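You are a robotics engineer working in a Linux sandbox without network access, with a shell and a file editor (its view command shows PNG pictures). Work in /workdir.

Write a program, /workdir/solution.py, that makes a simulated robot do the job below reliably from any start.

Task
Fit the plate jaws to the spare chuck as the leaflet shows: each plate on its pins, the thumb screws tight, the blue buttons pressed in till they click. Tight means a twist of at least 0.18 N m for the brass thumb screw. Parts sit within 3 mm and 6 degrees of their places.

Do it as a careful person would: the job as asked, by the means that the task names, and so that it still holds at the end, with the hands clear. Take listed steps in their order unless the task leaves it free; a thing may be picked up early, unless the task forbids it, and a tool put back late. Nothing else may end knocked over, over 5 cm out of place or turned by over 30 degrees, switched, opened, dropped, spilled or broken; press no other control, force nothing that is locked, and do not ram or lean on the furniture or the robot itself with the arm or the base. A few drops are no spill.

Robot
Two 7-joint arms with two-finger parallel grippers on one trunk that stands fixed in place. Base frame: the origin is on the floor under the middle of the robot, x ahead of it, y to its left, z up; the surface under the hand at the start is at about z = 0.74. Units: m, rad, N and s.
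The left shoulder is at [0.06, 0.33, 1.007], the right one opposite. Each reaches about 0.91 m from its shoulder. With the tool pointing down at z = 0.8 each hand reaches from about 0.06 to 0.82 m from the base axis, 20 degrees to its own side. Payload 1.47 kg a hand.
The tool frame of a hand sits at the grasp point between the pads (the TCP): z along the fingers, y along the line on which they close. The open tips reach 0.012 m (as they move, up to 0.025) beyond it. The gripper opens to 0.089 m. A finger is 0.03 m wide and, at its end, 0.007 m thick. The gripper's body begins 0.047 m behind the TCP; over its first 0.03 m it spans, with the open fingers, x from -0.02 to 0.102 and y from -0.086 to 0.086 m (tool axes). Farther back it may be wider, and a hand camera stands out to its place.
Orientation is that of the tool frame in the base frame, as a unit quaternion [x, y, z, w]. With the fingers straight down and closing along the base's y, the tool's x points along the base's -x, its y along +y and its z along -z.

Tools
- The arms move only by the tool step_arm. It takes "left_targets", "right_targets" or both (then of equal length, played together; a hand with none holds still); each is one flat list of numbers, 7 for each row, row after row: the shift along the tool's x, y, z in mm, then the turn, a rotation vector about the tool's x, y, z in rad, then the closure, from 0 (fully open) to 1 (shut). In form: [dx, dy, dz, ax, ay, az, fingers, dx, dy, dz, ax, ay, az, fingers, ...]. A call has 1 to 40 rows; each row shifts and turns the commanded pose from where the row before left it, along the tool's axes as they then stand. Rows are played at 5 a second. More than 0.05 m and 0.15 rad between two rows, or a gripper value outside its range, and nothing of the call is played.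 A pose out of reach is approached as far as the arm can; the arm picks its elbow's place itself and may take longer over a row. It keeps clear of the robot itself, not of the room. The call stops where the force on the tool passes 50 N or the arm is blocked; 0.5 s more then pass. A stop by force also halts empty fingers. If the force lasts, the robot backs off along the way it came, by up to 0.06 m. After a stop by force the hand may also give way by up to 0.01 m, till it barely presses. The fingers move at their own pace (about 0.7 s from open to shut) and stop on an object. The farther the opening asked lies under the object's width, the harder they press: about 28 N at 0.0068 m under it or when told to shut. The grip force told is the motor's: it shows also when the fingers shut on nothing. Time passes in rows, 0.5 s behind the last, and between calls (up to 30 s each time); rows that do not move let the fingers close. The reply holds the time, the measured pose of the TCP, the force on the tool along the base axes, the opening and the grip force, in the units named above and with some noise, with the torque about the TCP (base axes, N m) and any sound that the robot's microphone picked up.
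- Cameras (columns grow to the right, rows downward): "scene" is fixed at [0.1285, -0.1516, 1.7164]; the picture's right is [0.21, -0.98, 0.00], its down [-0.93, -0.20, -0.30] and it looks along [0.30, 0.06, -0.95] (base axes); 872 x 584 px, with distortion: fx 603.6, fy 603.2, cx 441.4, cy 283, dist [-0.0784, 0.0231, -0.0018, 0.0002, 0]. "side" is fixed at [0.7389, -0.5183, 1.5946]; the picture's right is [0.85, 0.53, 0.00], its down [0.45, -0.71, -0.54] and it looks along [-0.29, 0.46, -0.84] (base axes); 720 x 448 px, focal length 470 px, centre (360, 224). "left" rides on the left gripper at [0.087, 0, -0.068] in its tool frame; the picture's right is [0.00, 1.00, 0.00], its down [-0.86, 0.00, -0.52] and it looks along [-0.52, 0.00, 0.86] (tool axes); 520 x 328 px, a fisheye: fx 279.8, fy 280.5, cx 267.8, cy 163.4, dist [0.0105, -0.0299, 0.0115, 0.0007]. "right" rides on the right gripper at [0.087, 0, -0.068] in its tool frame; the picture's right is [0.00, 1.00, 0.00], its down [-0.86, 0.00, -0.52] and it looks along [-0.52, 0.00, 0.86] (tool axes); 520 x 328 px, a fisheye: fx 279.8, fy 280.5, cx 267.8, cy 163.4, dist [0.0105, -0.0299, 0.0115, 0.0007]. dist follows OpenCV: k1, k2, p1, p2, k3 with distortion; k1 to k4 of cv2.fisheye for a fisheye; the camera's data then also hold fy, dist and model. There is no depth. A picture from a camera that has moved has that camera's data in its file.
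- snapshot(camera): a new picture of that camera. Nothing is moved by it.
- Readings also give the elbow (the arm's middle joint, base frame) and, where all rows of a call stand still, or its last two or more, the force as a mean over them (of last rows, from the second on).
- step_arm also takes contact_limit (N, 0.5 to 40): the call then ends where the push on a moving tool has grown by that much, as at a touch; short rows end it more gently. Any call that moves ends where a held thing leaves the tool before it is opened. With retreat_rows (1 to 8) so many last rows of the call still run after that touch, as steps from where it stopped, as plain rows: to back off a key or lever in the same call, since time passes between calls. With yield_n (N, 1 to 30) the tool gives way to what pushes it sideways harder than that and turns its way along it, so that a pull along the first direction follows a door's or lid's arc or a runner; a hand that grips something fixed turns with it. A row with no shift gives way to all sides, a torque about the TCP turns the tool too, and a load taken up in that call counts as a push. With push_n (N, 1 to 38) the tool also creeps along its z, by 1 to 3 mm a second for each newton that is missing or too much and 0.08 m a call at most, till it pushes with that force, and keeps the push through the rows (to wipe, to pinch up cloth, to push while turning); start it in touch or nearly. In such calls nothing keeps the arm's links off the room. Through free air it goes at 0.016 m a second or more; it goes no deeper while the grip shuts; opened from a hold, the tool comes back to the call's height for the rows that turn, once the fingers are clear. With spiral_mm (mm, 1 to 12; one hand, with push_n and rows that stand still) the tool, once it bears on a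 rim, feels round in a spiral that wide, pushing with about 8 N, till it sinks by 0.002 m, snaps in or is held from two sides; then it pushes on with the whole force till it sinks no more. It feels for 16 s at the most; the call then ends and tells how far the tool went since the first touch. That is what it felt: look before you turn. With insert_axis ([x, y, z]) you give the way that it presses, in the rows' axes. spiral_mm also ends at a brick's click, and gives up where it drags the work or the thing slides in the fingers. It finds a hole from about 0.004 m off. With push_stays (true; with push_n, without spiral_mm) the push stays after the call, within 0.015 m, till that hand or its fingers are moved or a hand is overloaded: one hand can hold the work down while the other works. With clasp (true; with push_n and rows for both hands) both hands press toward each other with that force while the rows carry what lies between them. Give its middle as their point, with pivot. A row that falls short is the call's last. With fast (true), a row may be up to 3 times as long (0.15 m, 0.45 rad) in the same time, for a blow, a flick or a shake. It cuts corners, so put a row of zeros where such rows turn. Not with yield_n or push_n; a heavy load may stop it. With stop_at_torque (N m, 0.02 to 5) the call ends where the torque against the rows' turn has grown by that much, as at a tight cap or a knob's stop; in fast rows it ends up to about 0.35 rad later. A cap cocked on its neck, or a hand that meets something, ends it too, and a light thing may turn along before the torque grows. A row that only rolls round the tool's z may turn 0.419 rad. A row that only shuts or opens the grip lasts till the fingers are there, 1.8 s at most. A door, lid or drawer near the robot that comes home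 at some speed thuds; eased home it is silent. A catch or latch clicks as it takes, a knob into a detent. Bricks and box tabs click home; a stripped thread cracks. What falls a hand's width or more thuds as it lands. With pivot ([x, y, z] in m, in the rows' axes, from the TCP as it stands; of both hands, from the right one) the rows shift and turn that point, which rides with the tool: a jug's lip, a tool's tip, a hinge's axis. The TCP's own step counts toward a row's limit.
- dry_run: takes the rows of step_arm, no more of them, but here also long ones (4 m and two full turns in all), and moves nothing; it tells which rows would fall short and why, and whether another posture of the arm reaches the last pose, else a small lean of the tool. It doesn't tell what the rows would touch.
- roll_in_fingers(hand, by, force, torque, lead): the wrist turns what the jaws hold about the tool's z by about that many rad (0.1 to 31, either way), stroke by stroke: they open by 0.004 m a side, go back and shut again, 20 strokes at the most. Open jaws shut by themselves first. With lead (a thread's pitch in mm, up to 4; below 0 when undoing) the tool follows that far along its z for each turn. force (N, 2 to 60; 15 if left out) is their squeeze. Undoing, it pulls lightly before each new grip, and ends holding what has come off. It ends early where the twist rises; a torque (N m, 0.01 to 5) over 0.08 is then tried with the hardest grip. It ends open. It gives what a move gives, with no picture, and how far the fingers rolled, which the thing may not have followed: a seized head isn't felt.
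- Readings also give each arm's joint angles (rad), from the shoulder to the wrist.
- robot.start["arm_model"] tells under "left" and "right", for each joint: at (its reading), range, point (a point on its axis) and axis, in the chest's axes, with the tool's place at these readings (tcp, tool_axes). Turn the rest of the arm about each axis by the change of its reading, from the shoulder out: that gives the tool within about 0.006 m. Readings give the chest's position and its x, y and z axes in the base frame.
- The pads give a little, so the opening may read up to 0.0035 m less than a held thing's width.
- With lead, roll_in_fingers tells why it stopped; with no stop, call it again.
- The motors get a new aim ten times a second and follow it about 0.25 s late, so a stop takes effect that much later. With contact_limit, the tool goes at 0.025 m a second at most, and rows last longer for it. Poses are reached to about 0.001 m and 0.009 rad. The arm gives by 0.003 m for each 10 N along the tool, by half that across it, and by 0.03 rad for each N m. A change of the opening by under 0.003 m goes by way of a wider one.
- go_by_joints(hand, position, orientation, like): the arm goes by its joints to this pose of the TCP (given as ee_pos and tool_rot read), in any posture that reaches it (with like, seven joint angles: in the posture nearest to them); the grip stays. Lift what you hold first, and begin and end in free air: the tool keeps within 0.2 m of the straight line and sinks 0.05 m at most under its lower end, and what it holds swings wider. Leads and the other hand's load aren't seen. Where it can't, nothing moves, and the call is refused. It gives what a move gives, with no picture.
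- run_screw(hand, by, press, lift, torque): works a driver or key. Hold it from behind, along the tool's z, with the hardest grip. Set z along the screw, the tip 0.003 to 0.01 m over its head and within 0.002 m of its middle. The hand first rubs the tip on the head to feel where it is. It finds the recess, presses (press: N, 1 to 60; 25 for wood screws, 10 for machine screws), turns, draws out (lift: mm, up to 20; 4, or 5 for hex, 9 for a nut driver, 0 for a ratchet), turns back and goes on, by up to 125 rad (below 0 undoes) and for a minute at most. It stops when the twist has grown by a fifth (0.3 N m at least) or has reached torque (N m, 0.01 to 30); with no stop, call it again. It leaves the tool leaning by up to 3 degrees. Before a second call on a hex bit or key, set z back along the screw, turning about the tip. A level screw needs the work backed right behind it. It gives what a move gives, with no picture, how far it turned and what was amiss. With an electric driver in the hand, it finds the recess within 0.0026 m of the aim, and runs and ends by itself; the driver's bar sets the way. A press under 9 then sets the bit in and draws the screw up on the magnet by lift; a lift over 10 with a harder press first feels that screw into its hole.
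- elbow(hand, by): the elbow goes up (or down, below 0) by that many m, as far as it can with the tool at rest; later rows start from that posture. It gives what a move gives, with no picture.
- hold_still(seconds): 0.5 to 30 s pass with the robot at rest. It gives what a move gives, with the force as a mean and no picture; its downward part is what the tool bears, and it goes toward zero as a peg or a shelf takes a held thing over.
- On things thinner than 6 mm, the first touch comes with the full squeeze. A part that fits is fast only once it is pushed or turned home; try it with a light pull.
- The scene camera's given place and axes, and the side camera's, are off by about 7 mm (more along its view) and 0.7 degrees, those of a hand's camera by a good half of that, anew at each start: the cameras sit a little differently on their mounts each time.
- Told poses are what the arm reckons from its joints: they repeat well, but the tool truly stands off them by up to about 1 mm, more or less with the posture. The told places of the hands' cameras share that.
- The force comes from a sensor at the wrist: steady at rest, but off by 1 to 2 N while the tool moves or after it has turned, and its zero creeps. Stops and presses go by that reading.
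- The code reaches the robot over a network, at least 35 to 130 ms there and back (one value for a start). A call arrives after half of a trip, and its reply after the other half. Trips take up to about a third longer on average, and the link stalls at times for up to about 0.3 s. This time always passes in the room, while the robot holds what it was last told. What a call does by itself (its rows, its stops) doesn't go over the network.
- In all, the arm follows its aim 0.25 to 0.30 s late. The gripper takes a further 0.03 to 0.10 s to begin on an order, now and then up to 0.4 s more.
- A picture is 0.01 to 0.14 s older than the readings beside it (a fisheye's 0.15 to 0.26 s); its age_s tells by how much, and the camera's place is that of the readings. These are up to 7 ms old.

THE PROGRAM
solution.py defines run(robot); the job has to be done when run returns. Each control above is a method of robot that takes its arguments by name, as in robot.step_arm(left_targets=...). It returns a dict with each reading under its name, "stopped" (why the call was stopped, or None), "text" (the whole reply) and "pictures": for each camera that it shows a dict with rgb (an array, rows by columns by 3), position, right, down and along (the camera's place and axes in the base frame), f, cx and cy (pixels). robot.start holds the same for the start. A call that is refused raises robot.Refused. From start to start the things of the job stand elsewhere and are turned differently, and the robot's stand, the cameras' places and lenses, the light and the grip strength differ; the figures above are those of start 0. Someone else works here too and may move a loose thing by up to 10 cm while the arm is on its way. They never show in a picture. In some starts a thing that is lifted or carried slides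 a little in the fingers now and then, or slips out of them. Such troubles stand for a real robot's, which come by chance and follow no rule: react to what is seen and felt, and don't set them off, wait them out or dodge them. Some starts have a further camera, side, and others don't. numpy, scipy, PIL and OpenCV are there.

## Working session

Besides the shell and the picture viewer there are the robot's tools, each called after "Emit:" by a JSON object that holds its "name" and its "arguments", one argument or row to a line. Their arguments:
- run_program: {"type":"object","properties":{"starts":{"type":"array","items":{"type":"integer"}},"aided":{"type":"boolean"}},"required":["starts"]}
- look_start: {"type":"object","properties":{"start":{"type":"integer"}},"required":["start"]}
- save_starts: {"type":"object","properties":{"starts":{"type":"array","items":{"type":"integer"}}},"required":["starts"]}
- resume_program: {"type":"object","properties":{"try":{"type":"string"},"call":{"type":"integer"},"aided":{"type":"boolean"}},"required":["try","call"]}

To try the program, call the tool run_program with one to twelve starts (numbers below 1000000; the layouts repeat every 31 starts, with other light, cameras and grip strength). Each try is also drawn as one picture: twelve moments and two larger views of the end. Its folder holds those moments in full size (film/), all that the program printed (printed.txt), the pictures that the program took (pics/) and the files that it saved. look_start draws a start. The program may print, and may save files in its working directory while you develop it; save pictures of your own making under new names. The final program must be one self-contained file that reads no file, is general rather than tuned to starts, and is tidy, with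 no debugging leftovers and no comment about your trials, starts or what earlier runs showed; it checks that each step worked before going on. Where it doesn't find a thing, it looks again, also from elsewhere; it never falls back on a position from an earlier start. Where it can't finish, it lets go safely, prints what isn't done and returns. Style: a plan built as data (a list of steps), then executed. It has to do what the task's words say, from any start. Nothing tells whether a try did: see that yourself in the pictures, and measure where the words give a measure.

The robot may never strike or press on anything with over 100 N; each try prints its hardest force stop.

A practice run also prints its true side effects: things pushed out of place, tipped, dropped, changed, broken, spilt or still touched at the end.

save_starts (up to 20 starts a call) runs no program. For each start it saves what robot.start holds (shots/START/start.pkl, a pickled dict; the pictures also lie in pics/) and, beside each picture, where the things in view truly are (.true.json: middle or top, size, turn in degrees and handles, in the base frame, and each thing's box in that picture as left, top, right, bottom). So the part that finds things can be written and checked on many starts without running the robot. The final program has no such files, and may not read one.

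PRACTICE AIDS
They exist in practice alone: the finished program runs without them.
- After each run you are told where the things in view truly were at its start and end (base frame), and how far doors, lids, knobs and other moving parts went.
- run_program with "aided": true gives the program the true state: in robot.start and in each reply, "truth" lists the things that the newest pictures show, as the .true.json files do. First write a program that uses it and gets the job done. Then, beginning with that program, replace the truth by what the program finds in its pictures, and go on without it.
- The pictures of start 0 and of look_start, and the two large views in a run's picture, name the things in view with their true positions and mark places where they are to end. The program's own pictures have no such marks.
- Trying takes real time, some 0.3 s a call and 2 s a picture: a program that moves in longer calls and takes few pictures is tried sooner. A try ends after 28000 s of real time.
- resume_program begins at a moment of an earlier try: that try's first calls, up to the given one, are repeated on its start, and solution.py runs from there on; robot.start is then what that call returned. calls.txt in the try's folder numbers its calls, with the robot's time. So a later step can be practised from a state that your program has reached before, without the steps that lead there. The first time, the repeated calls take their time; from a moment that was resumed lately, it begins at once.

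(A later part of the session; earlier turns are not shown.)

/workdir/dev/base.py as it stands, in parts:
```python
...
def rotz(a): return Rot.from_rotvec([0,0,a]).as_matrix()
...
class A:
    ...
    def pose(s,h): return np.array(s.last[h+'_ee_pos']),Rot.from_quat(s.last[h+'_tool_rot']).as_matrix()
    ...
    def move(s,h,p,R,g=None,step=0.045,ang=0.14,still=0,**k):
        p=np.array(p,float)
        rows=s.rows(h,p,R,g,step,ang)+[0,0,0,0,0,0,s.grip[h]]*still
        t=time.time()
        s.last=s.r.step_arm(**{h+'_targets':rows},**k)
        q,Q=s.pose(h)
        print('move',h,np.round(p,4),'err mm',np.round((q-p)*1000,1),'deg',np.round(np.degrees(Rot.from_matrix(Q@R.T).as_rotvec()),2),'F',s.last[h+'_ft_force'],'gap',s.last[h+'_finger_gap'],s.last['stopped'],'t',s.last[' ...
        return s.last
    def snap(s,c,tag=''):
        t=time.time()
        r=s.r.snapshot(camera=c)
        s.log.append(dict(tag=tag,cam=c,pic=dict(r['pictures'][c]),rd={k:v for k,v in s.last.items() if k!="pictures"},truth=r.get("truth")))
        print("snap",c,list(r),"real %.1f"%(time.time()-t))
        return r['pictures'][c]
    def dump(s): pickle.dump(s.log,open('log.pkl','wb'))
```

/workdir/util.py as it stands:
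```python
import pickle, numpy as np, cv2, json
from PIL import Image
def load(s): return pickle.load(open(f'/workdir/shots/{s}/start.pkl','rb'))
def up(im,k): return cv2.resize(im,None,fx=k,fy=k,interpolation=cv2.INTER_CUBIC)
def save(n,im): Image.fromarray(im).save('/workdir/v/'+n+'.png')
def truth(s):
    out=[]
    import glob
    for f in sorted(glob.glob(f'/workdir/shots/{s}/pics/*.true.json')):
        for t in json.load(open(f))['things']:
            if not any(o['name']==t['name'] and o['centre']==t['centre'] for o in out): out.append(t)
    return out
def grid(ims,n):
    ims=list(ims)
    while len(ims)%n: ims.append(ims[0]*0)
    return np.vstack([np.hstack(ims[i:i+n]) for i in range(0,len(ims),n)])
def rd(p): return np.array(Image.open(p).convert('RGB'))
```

View /workdir/v/a.png

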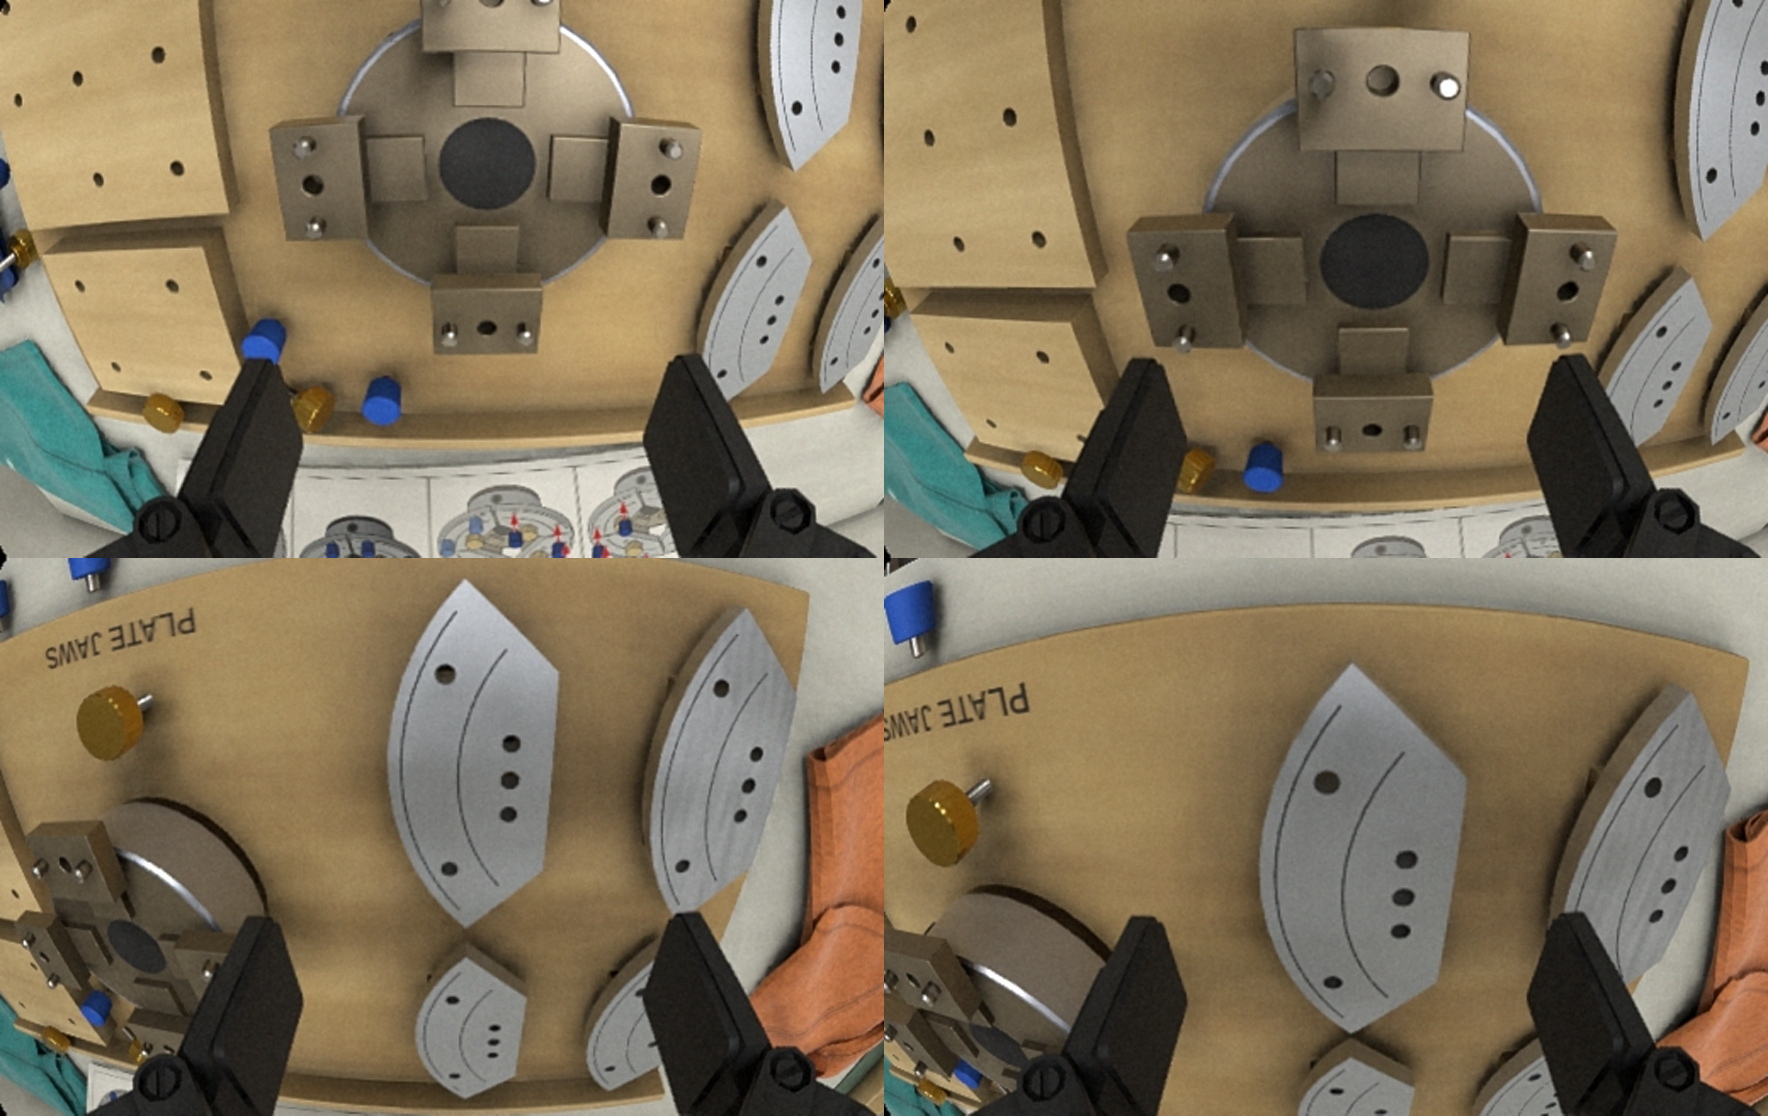

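View /workdir/v/b.png

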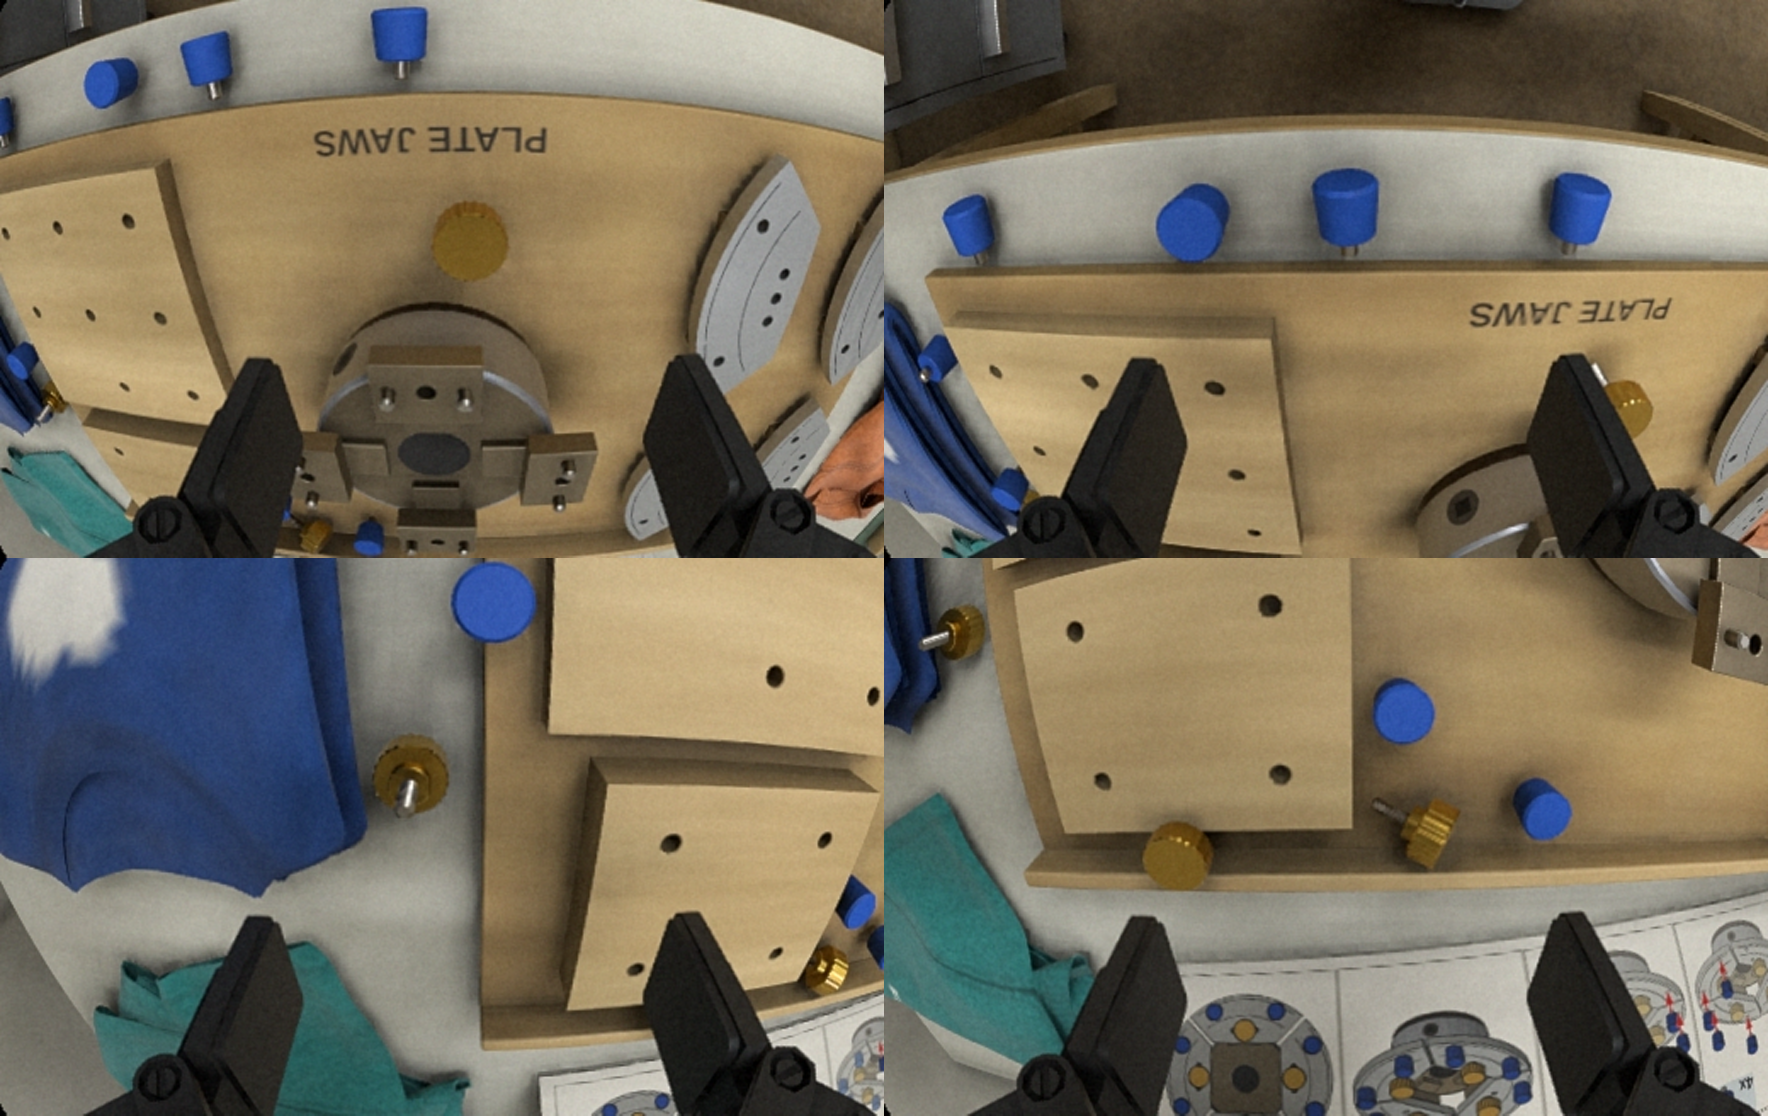

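View /workdir/v/c.png

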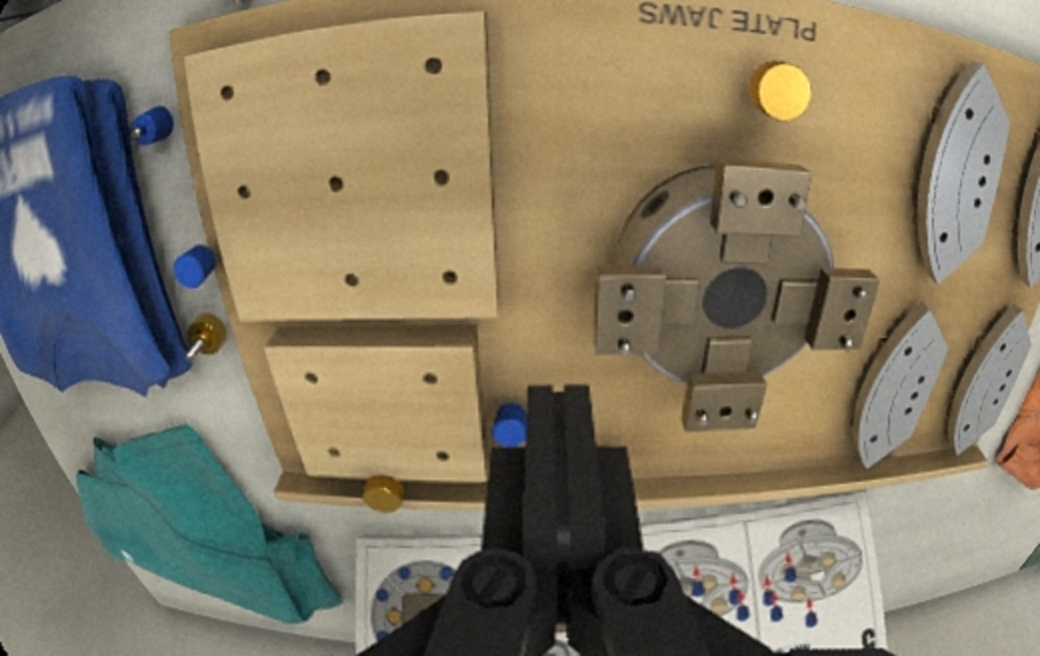

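```bash
cd /workdir; cat > dev/kin.py <<'E'
import numpy as np
from scipy.spatial.transform import Rotation as Rot
def rot(axis,a):
    x,y,z=axis; K=np.array([[0,-z,y],[z,0,-x],[-y,x,0]]); return np.eye(3)+np.sin(a)*K+(1-np.cos(a))*K@K
class Kin:
    def __init__(s,start,h):
        m=start['arm_model'][h]; c=np.array(start['chest position'])
        s.at=np.array(m['at']); s.lim=np.array(m['range']); s.pt=np.array(m['point'])+c
        s.ax=np.array(m['axis']); s.ax/=np.linalg.norm(s.ax,axis=1)[:,None]
        s.tcp=np.array(m['tcp'])+c; s.R=Rot.from_matrix(np.array(m['tool_axes']).T).as_matrix()
    def fk(s,q):
        R=np.eye(3); t=np.zeros(3); P=[];Ax=[]
        for i in range(7):
            P.append(R@s.pt[i]+t); Ax.append(R@s.ax[i])
            Ri=rot(s.ax[i],q[i]-s.at[i]); t=t+R@(s.pt[i]-Ri@s.pt[i]); R=R@Ri
        return R@s.tcp+t,R@s.R,np.array(P),np.array(Ax)
    def ik(s,p,R,q,ref=None,n=100):
        q=np.array(q,float)
        for k in range(n):
            t,Q,P,Ax=s.fk(q)
            e=np.r_[p-t,0.3*Rot.from_matrix(R@Q.T).as_rotvec()]
            J=np.vstack([np.cross(Ax,t-P).T,0.3*Ax.T])
            Jp=J.T@np.linalg.inv(J@J.T+1e-5*np.eye(6))
            dq=Jp@e
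            if ref is not None: dq+=0.2*(np.eye(7)-Jp@J)@(ref-q)
            dq*=min(1,0.3/np.abs(dq).max())
            q=np.clip(q+dq,s.lim[:,0],s.lim[:,1])
            if np.abs(dq).max()<1e-4: break
        return q,np.linalg.norm(e)
E
python3 -c "
import sys; sys.path.insert(0,'dev')
from util import *; from kin import *
np.set_printoptions(precision=3,suppress=True,linewidth=150)
d=load(0); K=Kin(d,'right')
L=pickle.load(open('runs/004_start0/log.pkl','rb'))
for l in L[:14:2]:
    r=l['rd']; p,R,P,Ax=K.fk(r['right_joint angles']); print((p-r['right_ee_pos'])*1000, np.degrees(Rot.from_matrix(R@Rot.from_quat(r['right_tool_rot']).as_matrix().T).as_rotvec()), P[3]-r['right_elbow'])
    c=l['pic']; C=np.array([c['right'],c['down'],c['along']]).T; Q=Rot.from_quat(r['right_tool_rot']).as_matrix(); print('   ',1000*Q.T@(c['position']-r['right_ee_pos']),(Q.T@C).T.ravel())
for h in ('left','right'):
    K=Kin(d,h); p,R,P,Ax=K.fk(np.zeros(7)); print(h,p,R,P,Ax,sep='\n')
D=np.diag([-1.,1,-1])
def rz(a): return rot([0,0,1],a)
for h,y in (('right',-0.12),('left',0.12)):
  K=Kin(d,h)
  for yaw in (np.pi,): print(K.ik(np.array([0.5,y,0.9]),rz(yaw)@D,[0,0.3,0,1.8,0,1.2,0],np.array([0,0.3,0,1.8,0,1.2,0])))
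print(L[0]['truth'][0])
"
```

```text
[ 0.061 -0.363  0.104] [-0.045  0.018  0.074] [-0. -0. -0.]
    [ 86.3    -0.264 -68.201] [ 0.001  1.     0.002 -0.856  0.002 -0.518 -0.518 -0.001  0.855]
[-0.092 -0.058 -0.13 ] [-0.012  0.074  0.023] [ 0. -0. -0.]
    [ 86.164  -0.236 -68.072] [ 0.001  1.     0.001 -0.856  0.001 -0.516 -0.516 -0.001  0.856]
[ 0.003 -0.176  0.711] [ 0.011 -0.07  -0.03 ] [-0. -0.  0.]
    [ 86.701  -0.177 -68.516] [-0.001  1.     0.001 -0.857 -0.    -0.516 -0.516 -0.001  0.857]
[ 0.292 -0.595  0.322] [-0.046  0.046 -0.042] [-0.  0. -0.]
    [ 86.916  -0.46  -68.117] [ 0.002  1.     0.    -0.857  0.001 -0.516 -0.516  0.001  0.857]
[-0.368  0.221 -0.209] [-0.067  0.043  0.062] [ 0.    -0.    -0.001]
    [ 86.4    -0.429 -67.702] [ 0.001  1.     0.002 -0.856  0.002 -0.517 -0.517 -0.002  0.856]
[-0.052 -0.251  0.088] [0.018 0.092 0.033] [-0.001 -0.     0.   ]
    [ 86.348  -0.563 -68.213] [ 0.     1.     0.001 -0.857  0.    -0.516 -0.516 -0.     0.857]
[ 0.156 -0.029 -0.143] [-0.078 -0.009 -0.023] [0. 0. 0.]
    [ 86.437  -0.391 -68.028] [ 0.001  1.     0.002 -0.856  0.001 -0.517 -0.517 -0.001  0.856]
left
[-0.041  0.33   1.889]
[[-1. -0. -0.]
 [ 0. -1.  0.]
 [-0.  0.  1.]]
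[[ 0.06   0.33   1.007]
 [ 0.06   0.33   1.007]
 [ 0.06   0.33   1.3  ]
 [ 0.113  0.33   1.3  ]
 [ 0.035  0.33   1.642]
 [ 0.035  0.33   1.642]
 [-0.041  0.33   1.739]]
[[ 0.  0. -1.]
 [-0.  1.  0.]
 [ 0.  0. -1.]
 [-0.  1. -0.]
 [ 0. -0. -1.]
 [-0.  1. -0.]
 [ 0. -0. -1.]]
right
[-0.041 -0.33   1.889]
[[-1. -0.  0.]
 [ 0. -1.  0.]
 [ 0.  0.  1.]]
[[ 0.06  -0.33   1.007]
 [ 0.06  -0.33   1.007]
 [ 0.06  -0.33   1.3  ]
 [ 0.113 -0.33   1.3  ]
 [ 0.035 -0.33   1.642]
 [ 0.035 -0.33   1.642]
 [-0.041 -0.33   1.739]]
[[ 0.  0.  1.]
 [ 0.  1.  0.]
 [ 0. -0.  1.]
 [-0.  1. -0.]
 [ 0.  0.  1.]
 [-0.  1. -0.]
 [ 0.  0.  1.]]
(array([ 0.26 ,  0.136,  0.191,  2.081, -0.032,  0.927,  0.47 ]), np.float64(8.789193127489122e-06))
(array([ 0.26 ,  0.136,  0.191,  2.081, -0.032,  0.928,  0.469]), np.float64(8.783623194691675e-06))
{'name': 'aluminium jaw plate', 'centre': [0.423, 0.123, 0.765], 'size': [0.055, 0.131, 0.01], 'yaw': -90.0, 'tilt': 0, 'foot_top_z': [0.76, 0.77]}
```

```bash
cd /workdir; cat >> dev/base.py <<'E'
def ori(yaw,tilt=0.):
    yaw,tilt=np.radians(yaw),np.radians(tilt); c,s=np.cos(tilt),np.sin(tilt)
    return rotz(yaw)@np.array([[c,0,s],[0,-1,0],[s,0,-c]])
def jgo(s,h,p,R):
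    K=Kin(s.r.start,h); p=np.array(p,float); sg=1 if h=='right' else -1
    az=np.arctan2(p[1]+sg*0.33,p[0]-0.06); yaw=np.arctan2(R[0,1],-R[1,1])
    ref=np.array([sg*az,0.2,0,1.9,0,1.1,sg*((az-yaw+np.pi)%(2*np.pi)-np.pi)])
    q,e=K.ik(p,R,ref,ref); t=time.time()
    try: s.last=s.r.go_by_joints(hand=h,position=p.tolist(),orientation=Rot.from_matrix(R).as_quat().tolist(),like=q.tolist())
    except s.r.Refused as x: print('refused',x); return
    P,Q=s.pose(h)
    print('jgo',h,p,np.round(q,2),'%.4f'%e,'->',s.last[h+'_joint angles'],'err',np.round((P-p)*1000,1),s.last['stopped'],'t',s.last['t'],'real %.1f'%(time.time()-t))
A.jgo=jgo
E
cat > dev/e2.py <<'E'
def run(robot):
    a=A(robot)
    a.jgo('left',[0.35,0.40,1.0],ori(-90))
    print(a.last['text'])
    a.jgo('right',[0.45,-0.25,1.0],ori(90))
    for p,yaw,tilt in [((0.50,-0.12,0.92),90,0),((0.50,-0.17,0.90),90,30),((0.48,-0.12,0.9),0,0),((0.44,-0.12,0.9),0,30),((0.5,-0.1,0.9),-90,0),((0.45,-0.28,0.88),-90,0),((0.42,-0.3,0.88),0,20),((0.5,-0.3,0.88),90,0),
        ((0.5,-0.05,0.9),90,20),((0.45,0.05,0.88),0,10),((0.45,-0.15,0.98),0,30),((0.58,-0.15,0.95),0,85),((0.5,-0.25,0.86),90,75),((0.5,-0.36,0.83),90,70),((0.5,-0.30,0.95),90,30)]:
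        a.move('right',p,ori(yaw,tilt),still=1); a.snap('right')
    # look at the other hand
    a.move('right',(0.42,-0.08,0.93),ori(90,90),still=1)
    a.move('left',(0.42,0.06,0.93),ori(0,0),still=1); a.snap('right')
    a.move('left',(0.42,0.06,0.93),ori(0,0),g=0.75,still=4); a.snap('right')
    a.move('left',(0.42,0.06,0.93),ori(90,0),g=0.75,still=1); a.snap('right'); a.snap('left')
    a.move('left',(0.42,0.06,0.93),ori(90,0),g=1,still=4); a.snap('right'); a.snap('left')
    a.move('right',(0.42,-0.2,1.05),ori(90,110),still=1);a.snap('right')
    a.move('left',(0.42,0.06,0.93),ori(0,0),g=0,still=4); a.snap('right')
    a.snap('scene'); a.snap('side')
    a.dump()
E
cat dev/kin.py dev/base.py dev/e2.py > solution.py
```

```text
(no output)
```

Emit:
{"name": "run_program", "arguments": {
  "starts": [0]
}}

```text
start 0: the program ran to its end; ended at 54 s after 49 calls; force stops 0; side effects: none; picture: runs/005_start0/film.png
truly, at the start (base frame, m): aluminium jaw plate middle [0.423, 0.123, 0.765], turned -90.0 degrees; aluminium jaw plate middle [0.571, 0.123, 0.765], turned -90.0 degrees; aluminium jaw plate middle [0.423, 0.03, 0.765], turned -90.0 degrees; aluminium jaw plate middle [0.571, 0.03, 0.765], turned -90.0 degrees; brass thumb screw middle [0.633, -0.307, 0.769], turned 20.0 degrees; brass thumb screw middle [0.533, -0.419, 0.757], turned -9.0 degrees; brass thumb screw middle [0.629, -0.217, 0.761], turned 10.0 degrees; brass thumb screw middle [0.391, -0.1, 0.769], turned 16.0 degrees; blue rubber button middle [0.396, -0.418, 0.753], turned -109.0 degrees; blue rubber button middle [0.326, -0.124, 0.749], turned -88.0 degrees; blue rubber button middle [0.474, -0.394, 0.765], turned 41.0 degrees; blue rubber button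 middle [0.327, -0.351, 0.749], turned 83.0 degrees; blue rubber button middle [0.581, -0.223, 0.765], turned 161.0 degrees; blue rubber button middle [0.619, -0.166, 0.765], turned 134.0 degrees; blue rubber button middle [0.323, -0.248, 0.753], turned -6.0 degrees; blue rubber button middle [0.327, -0.202, 0.749], turned 87.0 degrees
truly, at the end (base frame, m): aluminium jaw plate middle [0.423, 0.123, 0.765], turned -90.0 degrees; aluminium jaw plate middle [0.571, 0.123, 0.765], turned -90.0 degrees; aluminium jaw plate middle [0.423, 0.03, 0.765], turned -90.0 degrees; aluminium jaw plate middle [0.571, 0.03, 0.765], turned -90.0 degrees; brass thumb screw middle [0.633, -0.307, 0.769], turned 20.0 degrees; brass thumb screw middle [0.533, -0.419, 0.757], turned -9.0 degrees; brass thumb screw middle [0.629, -0.217, 0.761], turned 10.0 degrees; brass thumb screw middle [0.391, -0.1, 0.769], turned 16.0 degrees; blue rubber button middle [0.396, -0.418, 0.753], turned -109.0 degrees; blue rubber button middle [0.326, -0.124, 0.749], turned -88.0 degrees; blue rubber button middle [0.474, -0.394, 0.765], turned 41.0 degrees; blue rubber button middle [0.327, -0.351, 0.749], turned 83.0 degrees; blue rubber button middle [0.581, -0.223, 0.765], turned 161.0 degrees; blue rubber button middle [0.619, -0.166, 0.765], turned 134.0 degrees; blue rubber button middle [0.323, -0.248, 0.753], turned -6.0 degrees; blue rubber button middle [0.327, -0.202, 0.749], turned 87.0 degrees
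eal 1.1 q [0.702, 0.031, -0.349, 2.594, -3.012, 0.939, 3.072]
snap right ['stopped', 'text', 'taken', 'pictures'] real 1.9
move right [ 0.5  -0.36  0.83] err mm [ 68.1 194.5 105.6] deg [ 10.81  -9.65 -75.39] F [-0.3, 0.6, -5.1] gap 0.0888 None t 36.4 real 0.8 q [0.702, 0.031, -0.349, 2.594, -3.012, 0.939, 3.072]
snap right ['stopped', 'text', 'taken', 'pictures'] real 1.3
move right [ 0.5  -0.3   0.95] err mm [ 68.1 134.5 -14.4] deg [ 44.59 -35.89 -69.55] F [-0.4, 0.5, -5.0] gap 0.0888 None t 37.3 real 0.8 q [0.702, 0.031, -0.349, 2.594, -3.012, 0.939, 3.072]
snap right ['stopped', 'text', 'taken', 'pictures'] real 1.3
move right [ 0.42 -0.08  0.93] err mm [148.1 -85.5   5.6] deg [ -6.18   3.58 -75.83] F [-0.4, 0.6, -4.9] gap 0.0888 None t 38.1 real 0.7 q [0.702, 0.031, -0.349, 2.594, -3.012, 0.939, 3.072]
move left [0.42 0.06 0.93] err mm [0.4 1.  1.2] deg [-0.23 -0.34  0.11] F [-0.7, 0.4, 0.4] gap 0.0888 None t 42.1 real 3.5 q [-0.328, -0.054, 0.958, 2.185, 0.056, 0.981, 0.6]
snap right ['stopped', 'text', 'taken', 'pictures'] real 2.2
move left [0.42 0.06 0.93] err mm [-0.4  0.2 -0.7] deg [ 0.   -0.11 -0.23] F [-0.8, 0.4, 0.2] gap 0.0216 None t 43.8 real 1.2 q [-0.326, -0.042, 0.962, 2.182, 0.04, 0.984, 0.609]
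snap right ['stopped', 'text', 'taken', 'pictures'] real 1.4
move left [0.42 0.06 0.93] err mm [-0.6 -0.1  0.5] deg [ 0.16 -0.    0.  ] F [-0.7, 0.0, 0.3] gap 0.0216 None t 47.1 real 2.4 q [-0.337, -0.044, 0.974, 2.178, 0.042, 0.99, 2.183]
snap right ['stopped', 'text', 'taken', 'pictures'] real 1.5
snap left ['stopped', 'text', 'taken', 'pictures'] real 1.8
move left [0.42 0.06 0.93] err mm [0.3 0.  0.3] deg [ 0.16 -0.    0.  ] F [-0.6, 0.1, 0.2] gap 0.0 None t 48.8 real 1.5 q [-0.339, -0.04, 0.974, 2.176, 0.038, 0.99, 2.185]
snap right ['stopped', 'text', 'taken', 'pictures'] real 1.4
snap left ['stopped', 'text', 'taken', 'pictures'] real 1.3
move right [ 0.42 -0.2   1.05] err mm [ 148.2   34.6 -114.4] deg [-23.14  16.82 -74.63] F [-0.2, 0.4, -5.0] gap 0.0888 None t 49.8 real 0.7 q [0.702, 0.031, -0.349, 2.594, -3.012, 0.939, 3.072]
snap right ['stopped', 'text', 'taken', 'pictures'] real 1.4
move left [0.42 0.06 0.93] err mm [0.5 0.2 0.2] deg [-0.23  0.46  0.11] F [-0.7, 0.1, 0.5] gap 0.0888 None t 53.6 real 2.6 q [-0.257, -0.033, 0.89, 2.173, 0.038, 0.993, 0.613]
snap right ['stopped', 'text', 'taken', 'pictures'] real 2.0
snap scene ['stopped', 'text', 'taken', 'pictures'] real 1.7
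snap side ['stopped', 'text', 'taken', 'pictures'] real 0.9
```

```bash
cd /workdir; grep -v '^snap' runs/005_start0/printed.txt | cut -c1-260 | sed -n '1p;20,36p'
```

```text
jgo left [0.35 0.4  1.  ] [-0.24 -0.62 -0.    2.5  -0.    1.27 -1.81] 0.0000 -> [-0.202, -0.616, -0.023, 2.492, -0.016, 1.267, -1.787] err [ 0.8 -0.8  0.2] None t 2.4 real 2.1
chest axes: [[1.0, 0.0, 0.0], [0.0, 1.0, 0.0], [0.0, 0.0, 1.0]]
jgo right [ 0.45 -0.25  1.  ] [ 0.2  -0.26  0.    2.22  0.    1.19 -1.37] 0.0000 -> [0.218, -0.257, -0.012, 2.215, -0.005, 1.187, -1.365] err [ 0.1  0.6 -0.5] None t 4.6 real 2.0
move right [ 0.5  -0.12  0.92] err mm [0.5 0.  0.7] deg [ 0.24 -0.08  0.  ] F [-3.1, 0.4, -4.7] gap 0.0888 None t 6.4 real 1.6 q [0.325, 0.106, 0.12, 2.054, -0.009, 0.979, -1.121]
move right [ 0.5  -0.17  0.9 ] err mm [-0.3 -0.1  0.3] deg [-0.   -0.16 -0.04] F [-2.4, 1.1, -3.8] gap 0.0888 None t 8.1 real 1.2 q [0.131, 0.044, 0.023, 2.262, 0.696, 0.878, -1.885]
move right [ 0.48 -0.12  0.9 ] err mm [0.3 0.2 0.7] deg [ 0.11  0.   -0.46] F [-3.9, 0.6, -6.6] gap 0.0888 None t 11.3 real 2.3 q [0.274, 0.08, 0.192, 2.149, -0.017, 0.915, 0.483]
move right [ 0.44 -0.12  0.9 ] err mm [-0.7 -0.5 -0.7] deg [0.02 0.09 0.36] F [-2.7, 0.4, -6.6] gap 0.0888 None t 13.0 real 1.9 q [0.187, -0.248, 0.354, 2.66, -0.606, 0.312, 1.086]
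move right [ 0.5 -0.1  0.9] err mm [0.5 0.4 0.4] deg [-0.24  0.24  0.08] F [-3.0, 0.3, -4.7] gap 0.0888 None t 16.3 real 2.8 q [0.134, 0.178, 0.365, 2.037, -0.08, 0.944, 2.11]
move right [ 0.45 -0.28  0.88] err mm [-0.1 -0.5 -0.5] deg [ 0.   -0.16 -0.  ] F [-2.7, 0.5, -4.7] gap 0.0888 None t 18.2 real 1.7 q [-0.056, -0.133, 0.182, 2.457, 0.033, 0.812, 1.672]
move right [ 0.42 -0.3   0.88] err mm [0.2 0.3 0.2] deg [ 0.13 -0.15 -0.09] F [-3.5, 0.5, -6.5] gap 0.0888 None t 21.4 real 2.8 q [0.166, -0.44, -0.094, 2.866, -0.178, 0.368, 0.227]
move right [ 0.5  -0.3   0.88] err mm [-0.5 -0.1 -0.9] deg [-0.08  0.24  0.08] F [-2.9, 0.6, -4.9] gap 0.0888 None t 24.7 real 2.5 q [0.532, 0.026, -0.464, 2.283, 0.014, 0.84, -1.515]
move right [ 0.5  -0.05  0.9 ] err mm [0.1 0.4 0.2] deg [-0.21 -0.07 -0.09] F [-2.8, 0.7, -4.2] gap 0.0888 None t 26.8 real 2.0 q [0.67, 0.157, -0.206, 2.112, 0.492, 0.775, -1.438]
move right [0.45 0.05 0.88] err mm [-0.7 -0.3  0.2] deg [0.11 0.13 0.01] F [-3.9, 0.8, -6.6] gap 0.0888 None t 30.1 real 3.0 q [1.176, 0.281, -0.387, 2.009, -0.028, 0.749, 0.827]
move right [ 0.45 -0.15  0.98] err mm [-0.2 -0.6 -0.6] deg [-0.06 -0.16  0.22] F [-2.9, 0.7, -6.8] gap 0.0888 None t 31.9 real 1.8 q [1.014, -0.471, -0.476, 2.559, -0.794, 0.684, 1.08]
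move right [ 0.58 -0.15  0.95] err mm [ 0.9  0.9 -0.5] deg [0.41 0.51 0.06] F [0.0, 0.0, -5.5] gap 0.0888 None t 34.2 real 1.7 q [0.791, 0.086, -0.281, 2.501, -2.525, 0.986, 2.855]
move right [ 0.5  -0.25  0.86] err mm [68.  84.4 75.5] deg [  6.51  -6.4  -75.57] F [-0.5, 0.7, -5.0] gap 0.0888 None t 35.5 real 1.1 q [0.702, 0.031, -0.349, 2.594, -3.012, 0.939, 3.072]
move right [ 0.5  -0.36  0.83] err mm [ 68.1 194.5 105.6] deg [ 10.81  -9.65 -75.39] F [-0.3, 0.6, -5.1] gap 0.0888 None t 36.4 real 0.8 q [0.702, 0.031, -0.349, 2.594, -3.012, 0.939, 3.072]
move right [ 0.5  -0.3   0.95] err mm [ 68.1 134.5 -14.4] deg [ 44.59 -35.89 -69.55] F [-0.4, 0.5, -5.0] gap 0.0888 None t 37.3 real 0.8 q [0.702, 0.031, -0.349, 2.594, -3.012, 0.939, 3.072]
```

```bash
cd /workdir; cat > dev/cam.py <<'E'
import numpy as np, cv2
from scipy.spatial.transform import Rotation as Rot
class View:
    def __init__(s,pic,fix=np.zeros(6)):
        s.rgb=pic['rgb']; s.f=np.array([pic['f'],pic.get('fy',pic['f'])]); s.c=np.array([pic['cx'],pic['cy']])
        s.dist=np.array(pic.get('dist',np.zeros(5)),float); s.fish=pic.get('model')=='fisheye'
        s.R0=Rot.from_matrix(np.array([pic['right'],pic['down'],pic['along']]).T).as_matrix(); s.p0=np.array(pic['position'],float)
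        s.adjust(fix)
    def adjust(s,fix):
        s.p=s.p0+s.R0@fix[:3]; s.R=s.R0@Rot.from_rotvec(fix[3:]).as_matrix(); return s
    def project(s,P):
        q=(np.asarray(P)-s.p)@s.R; k=s.dist
        if s.fish:
            r=np.hypot(q[...,0],q[...,1])+1e-12; th=np.arctan2(r,q[...,2]); t2=np.minimum(th*th,2.5)
            xy=q[...,:2]*(th*(1+t2*(k[0]+t2*(k[1]+t2*(k[2]+t2*k[3]))))/r)[...,None]
        else:
            x,y=q[...,0]/q[...,2],q[...,1]/q[...,2]; r2=x*x+y*y; g=1+r2*(k[0]+r2*(k[1]+r2*k[4]))
            xy=np.stack([x*g+2*k[2]*x*y+k[3]*(r2+2*x*x),y*g+k[2]*(r2+2*y*y)+2*k[3]*x*y],-1)
        return xy*s.f+s.c
    def ray(s,uv):
        xy=(np.asarray(uv,float)-s.c)/s.f; k=s.dist
        if s.fish:
            d=np.hypot(xy[...,0],xy[...,1])+1e-12; th=d.copy()
            for _ in range(8):
                t2=th*th; th=d/(1+t2*(k[0]+t2*(k[1]+t2*(k[2]+t2*k[3]))))
            q=np.concatenate([xy*(np.sin(th)/d)[...,None],np.cos(th)[...,None]],-1)
        else:
            u=cv2.undistortPoints(xy.reshape(-1,1,2),np.eye(3),k).reshape(xy.shape)
            q=np.concatenate([u,np.ones_like(u[...,:1])],-1); q/=np.linalg.norm(q,axis=-1,keepdims=True)
        return q@s.R.T
    def hit(s,uv,z):
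        d=s.ray(uv); return s.p+d*((z-s.p[2])/d[...,2])[...,None]
    def ortho(s,x0,x1,y0,y1,z,res):
        X,Y=np.meshgrid(np.arange(x1,x0,-res),np.arange(y1,y0,-res),indexing='ij')
        uv=s.project(np.stack([X,Y,X*0+z],-1)).astype(np.float32)
        return cv2.remap(s.rgb,uv[...,0],uv[...,1],cv2.INTER_CUBIC)
def dots(rgb,size=15):
    g=cv2.GaussianBlur(rgb.astype(np.float32).mean(2),(0,0),0.6)
    bg=cv2.morphologyEx(g,cv2.MORPH_CLOSE,cv2.getStructuringElement(cv2.MORPH_ELLIPSE,(size,size)))
    d=(bg-g)/(bg+8)
    n,lab,st,_=cv2.connectedComponentsWithStats((d>0.3).astype(np.uint8))
    out=[]
    for i in range(1,n):
        x,y,w,h,a=st[i]
        if a<5 or a>250 or max(w,h)>2.5*min(w,h) or a<0.55*w*h or x<2 or y<2 or x+w>g.shape[1]-2 or y+h>g.shape[0]-2: continue
        sl=np.s_[y-2:y+h+2,x-2:x+w+2]
        m=cv2.dilate((lab[sl]==i).astype(np.uint8),np.ones((3,3)))*np.clip(d[sl]-0.1,0,0.35)
        yy,xx=np.mgrid[sl]; out.append(((m*xx).sum()/m.sum(),(m*yy).sum()/m.sum(),a))
    return np.array(out).reshape(-1,3)
E
cat > dev/ba.py <<'E'
import sys; sys.path[:0]=['dev','.']
from util import *; from cam import *
from scipy.optimize import least_squares
np.set_printoptions(precision=2,suppress=True,linewidth=150)
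L=pickle.load(open('runs/005_start0/log.pkl','rb'))[:11]+pickle.load(open('runs/004_start0/log.pkl','rb'))[:14]
V=[View(l['pic']) for l in L]; D=[dots(v.rgb,19) for v in V]
def cluster(z,box,tol=0.006):
    pts=np.vstack([v.hit(d[:,:2],z) for v,d in zip(V,D) if len(d)]); pts=pts[(pts[:,0]>box[0])&(pts[:,0]<box[1])&(pts[:,1]>box[2])&(pts[:,1]<box[3])]
    out=[]
    while len(pts):
        d=np.linalg.norm(pts[:,None]-pts[None],axis=2)<tol; i=d.sum(1).argmax()
        if d[i].sum()<5: break
        out.append(pts[d[i]].mean(0)); pts=pts[~d[i]]
    return out
if __name__=='__main__':
  P=np.array(cluster(0.768,(0.35,0.63,-0.39,-0.22))+cluster(0.77,(0.35,0.65,0,0.16))+cluster(0.81,(0.4,0.6,-0.2,-0.04)))
  fix=np.zeros(6)
  for it,tol in enumerate((9,5,3,2)):
    obs=[]
    for k,(v,d) in enumerate(zip(V,D)):
        uv=v.adjust(fix).project(P)
        dd=np.linalg.norm(uv[:,None]-d[None,:,:2],axis=2)
        for i in range(len(P)):
            j=dd[i].argmin()
            if dd[i,j]<tol and dd[:,j].argmin()==i: obs.append((k,i,*d[j,:2]))
    obs=np.array(obs)
    def res(x):
        Q=x[6:].reshape(-1,3); r=[]
        for k,v in enumerate(V):
            o=obs[obs[:,0]==k]; r.append((v.adjust(x[:6]).project(Q[o[:,1].astype(int)])-o[:,2:]).ravel())
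        return np.concatenate(r+[(Q-P).ravel()*10])
    s=least_squares(res,np.r_[fix,P.ravel()],loss='soft_l1',f_scale=0.5,x_scale=0.001); fix=s.x[:6]; P=s.x[6:].reshape(-1,3)
    print(len(obs),np.median(np.abs(s.fun)),fix[:3]*1000,np.degrees(fix[3:]))
  r=s.fun[:2*len(obs)].reshape(-1,2)
  for k in range(len(V)): print(k,(obs[:,0]==k).sum(),r[obs[:,0]==k].mean(0),r[obs[:,0]==k].std(0),end=' | ')
  print()
  for i in np.lexsort((P[:,0],np.round(P[:,1],2))): print(P[i]*1000,(obs[:,1]==i).sum(),end='; ')
  np.save('dev/fix0.npy',fix)
E
python3 dev/ba.py
```

```text
414 0.3835365023797408 [0.57 0.56 5.9 ] [ 0.09 -1.11  0.26]
465 0.1813194602332331 [-2.08  3.04  4.  ] [ 0.14 -0.86  0.36]
491 0.17732178538187782 [-2.32  3.24  3.87] [ 0.17 -0.82  0.36]
472 0.1619209412251621 [-2.33  3.39  3.73] [ 0.19 -0.82  0.36]
0 14 [ 0.18 -0.24] [0.38 0.18] | 1 9 [ 0.01 -0.48] [0.32 0.28] | 2 32 [-0.01 -0.06] [0.18 0.39] | 3 34 [ 0.   -0.11] [0.36 0.29] | 4 26 [ 0.   -0.08] [0.18 0.24] | 5 14 [-0.1  -0.42] [0.39 0.33] | 6 14 [0.46 0.5 ] [0.38 0.35] | 7 9 [0.12 0.05] [0.22 0.1 ] | 8 18 [ 0.05 -0.16] [0.25 0.47] | 9 16 [ 0.25 -0.27] [0.21 0.3 ] | 10 33 [-0.32  0.27] [0.3  0.23] | 11 34 [-0.11 -0.18] [0.2  0.14] | 12 29 [-0.3   0.24] [0.23 0.24] | 13 22 [-0.3  -0.17] [0.33 0.27] | 14 28 [-0.16  0.23] [0.26 0.27] | 15 9 [0.37 1.09] [0.27 0.54] | 16 22 [0.09 0.55] [0.2  0.39] | 17 23 [0.2  0.07] [0.34 0.45] | 18 20 [-0.03 -0.26] [0.29 0.25] | 19 11 [-0.05 -0.07] [0.1  0.12] | 20 26 [ 0.06 -0.07] [0.31 0.44] | 21 4 [ 0.35 -0.22] [0.16 0.18] | 22 6 [0.14 0.45] [0.12 0.12] | 23 13 [0.34 0.1 ] [0.34 0.14] | 24 6 [-0.05 -0.03] [0.2  0.32] | 
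[ 437.59 -353.89  765.36] 12; [ 545.6  -334.67  774.41] 14; [ 603.45 -334.68  774.58] 11; [ 437.58 -301.82  765.26] 12; [ 489.59 -301.83  765.26] 13; [ 545.5  -264.72  774.31] 15; [ 603.36 -264.78  774.47] 14; [ 437.48 -249.91  765.28] 14; [ 489.48 -249.86  765.31] 16; [ 485.21 -168.58  812.23] 12; [ 485.42 -169.26  813.81] 3; [ 496.53 -169.69  813.83] 3; [ 498.97 -168.97  813.96] 6; [ 432.07 -127.7   813.94] 7; [ 537.61 -130.84  815.51] 4; [ 540.14 -128.    813.21] 6; [ 430.47 -114.12  809.75] 4; [ 431.38 -114.91  812.5 ] 11; [ 539.17 -114.97  812.04] 9; [ 539.56 -114.6   812.27] 9; [ 431.71 -102.58  812.97] 9; [ 539.69 -102.04  811.67] 10; [550.34 -97.13 810.08] 3; [472.5  -60.78 812.21] 10; [485.12 -60.5  811.85] 9; [485.25 -61.1  812.64] 5; [498.52 -61.39 811.59] 7; [498.62 -61.36 813.54] 5; [387.3   22.12 770.39] 11; [459.18  22.12 770.61] 16; [535.09  22.18 770.67] 14; [606.97  22.12 770.78] 11; [410.2   43.01 770.91] 5; [410.25  43.19 770.43] 7; [422.95  43.11 770.46] 6; [423.34  43.22 770.47] 7; [436.17  43.12 770.67] 13; [558.05  43.12 770.69] 12; [571.06  43.12 770.67] 11; [584.07  43.22 770.68] 12; [459.04 115.2  770.54] 11; [534.99 115.13 770.74] 12; [606.99 115.29 770.64] 11; [415.21 126.52 779.91] 0; [410.   136.07 770.74] 9; [422.98 136.   770.74] 9; [435.98 135.95 770.75] 9; [558.08 136.56 770.35] 10; [570.8  135.86 771.19] 3; [571.12 136.33 770.46] 8; [583.93 136.13 770.76] 12; 
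```

```bash
cd /workdir; cat >> util.py <<'E'
def gridlines(im,x1,y1,res,step=0.02,org=(0,0)):
    im=im.copy(); H,W=im.shape[:2]; ov=im.copy()
    for x in np.arange(-1,1,step):
        r=int(round((x1-x-org[0])/res))
        if 0<=r<H: cv2.line(ov,(0,r),(W,r),(255,0,0),1); cv2.putText(im,'%d'%round(x*1000),(2,r-2),0,0.4,(255,255,0),1); cv2.putText(ov,'%d'%round(x*1000),(2,r-2),0,0.4,(255,255,0),1)
        c=int(round((y1-x-org[1])/res))
        if 0<=c<W: cv2.line(ov,(c,0),(c,H),(255,0,0),1); cv2.putText(im,'%d'%round(x*1000),(c+2,10),0,0.4,(255,255,0),1);cv2.putText(ov,'%d'%round(x*1000),(c+2,10),0,0.4,(255,255,0),1)
    return cv2.addWeighted(im,0.65,ov,0.35,0)
E
cat > /tmp/a.py <<'E'
import sys; sys.path[:0]=['dev','.']
from util import *; from cam import *
fix=np.load('dev/fix0.npy')
L=pickle.load(open('runs/005_start0/log.pkl','rb')); L2=pickle.load(open('runs/004_start0/log.pkl','rb'))
org=(0.4854,-0.1149)
def o(pic,x0,x1,y0,y1,z,res,step=0.02): 
    return gridlines(View(pic,fix).ortho(x0+org[0],x1+org[0],y0+org[1],y1+org[1],z,res),x1+org[0],y1+org[1],res,step,org)
save('a',o(load(0)['pictures']['right'],-0.22,0.30,-0.5,0.35,0.7525,0.0005))
save('b',np.hstack([o(L2[2]['pic'],-0.09,0.09,-0.09,0.09,0.812,0.0002,0.01),up(L[11]['pic']['rgb'],900/328)[:,300:1200]]))
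save('c',grid([up(L[i]['pic']['rgb'],1.6) for i in (1,3,10,11)],2))
E
python3 /tmp/a.py
```

```text
Traceback (most recent call last):
  File "/tmp/a.py", line 9, in <module>
    save('b',np.hstack([o(L2[2]['pic'],-0.09,0.09,-0.09,0.09,0.812,0.0002,0.01),up(L[11]['pic']['rgb'],900/328)[:,300:1200]]))
             ~~~~~~~~~^^^^^^^^^^^^^^^^^^^^^^^^^^^^^^^^^^^^^^^^^^^^^^^^^^^^^^^^^^^^^^^^^^^^^^^^^^^^^^^^^^^^^^^^^^^^^^^^^^^^^^^
ValueError: all the input array dimensions except for the concatenation axis must match exactly, but along dimension 0, the array at index 0 has size 901 and the array at index 1 has size 900
```

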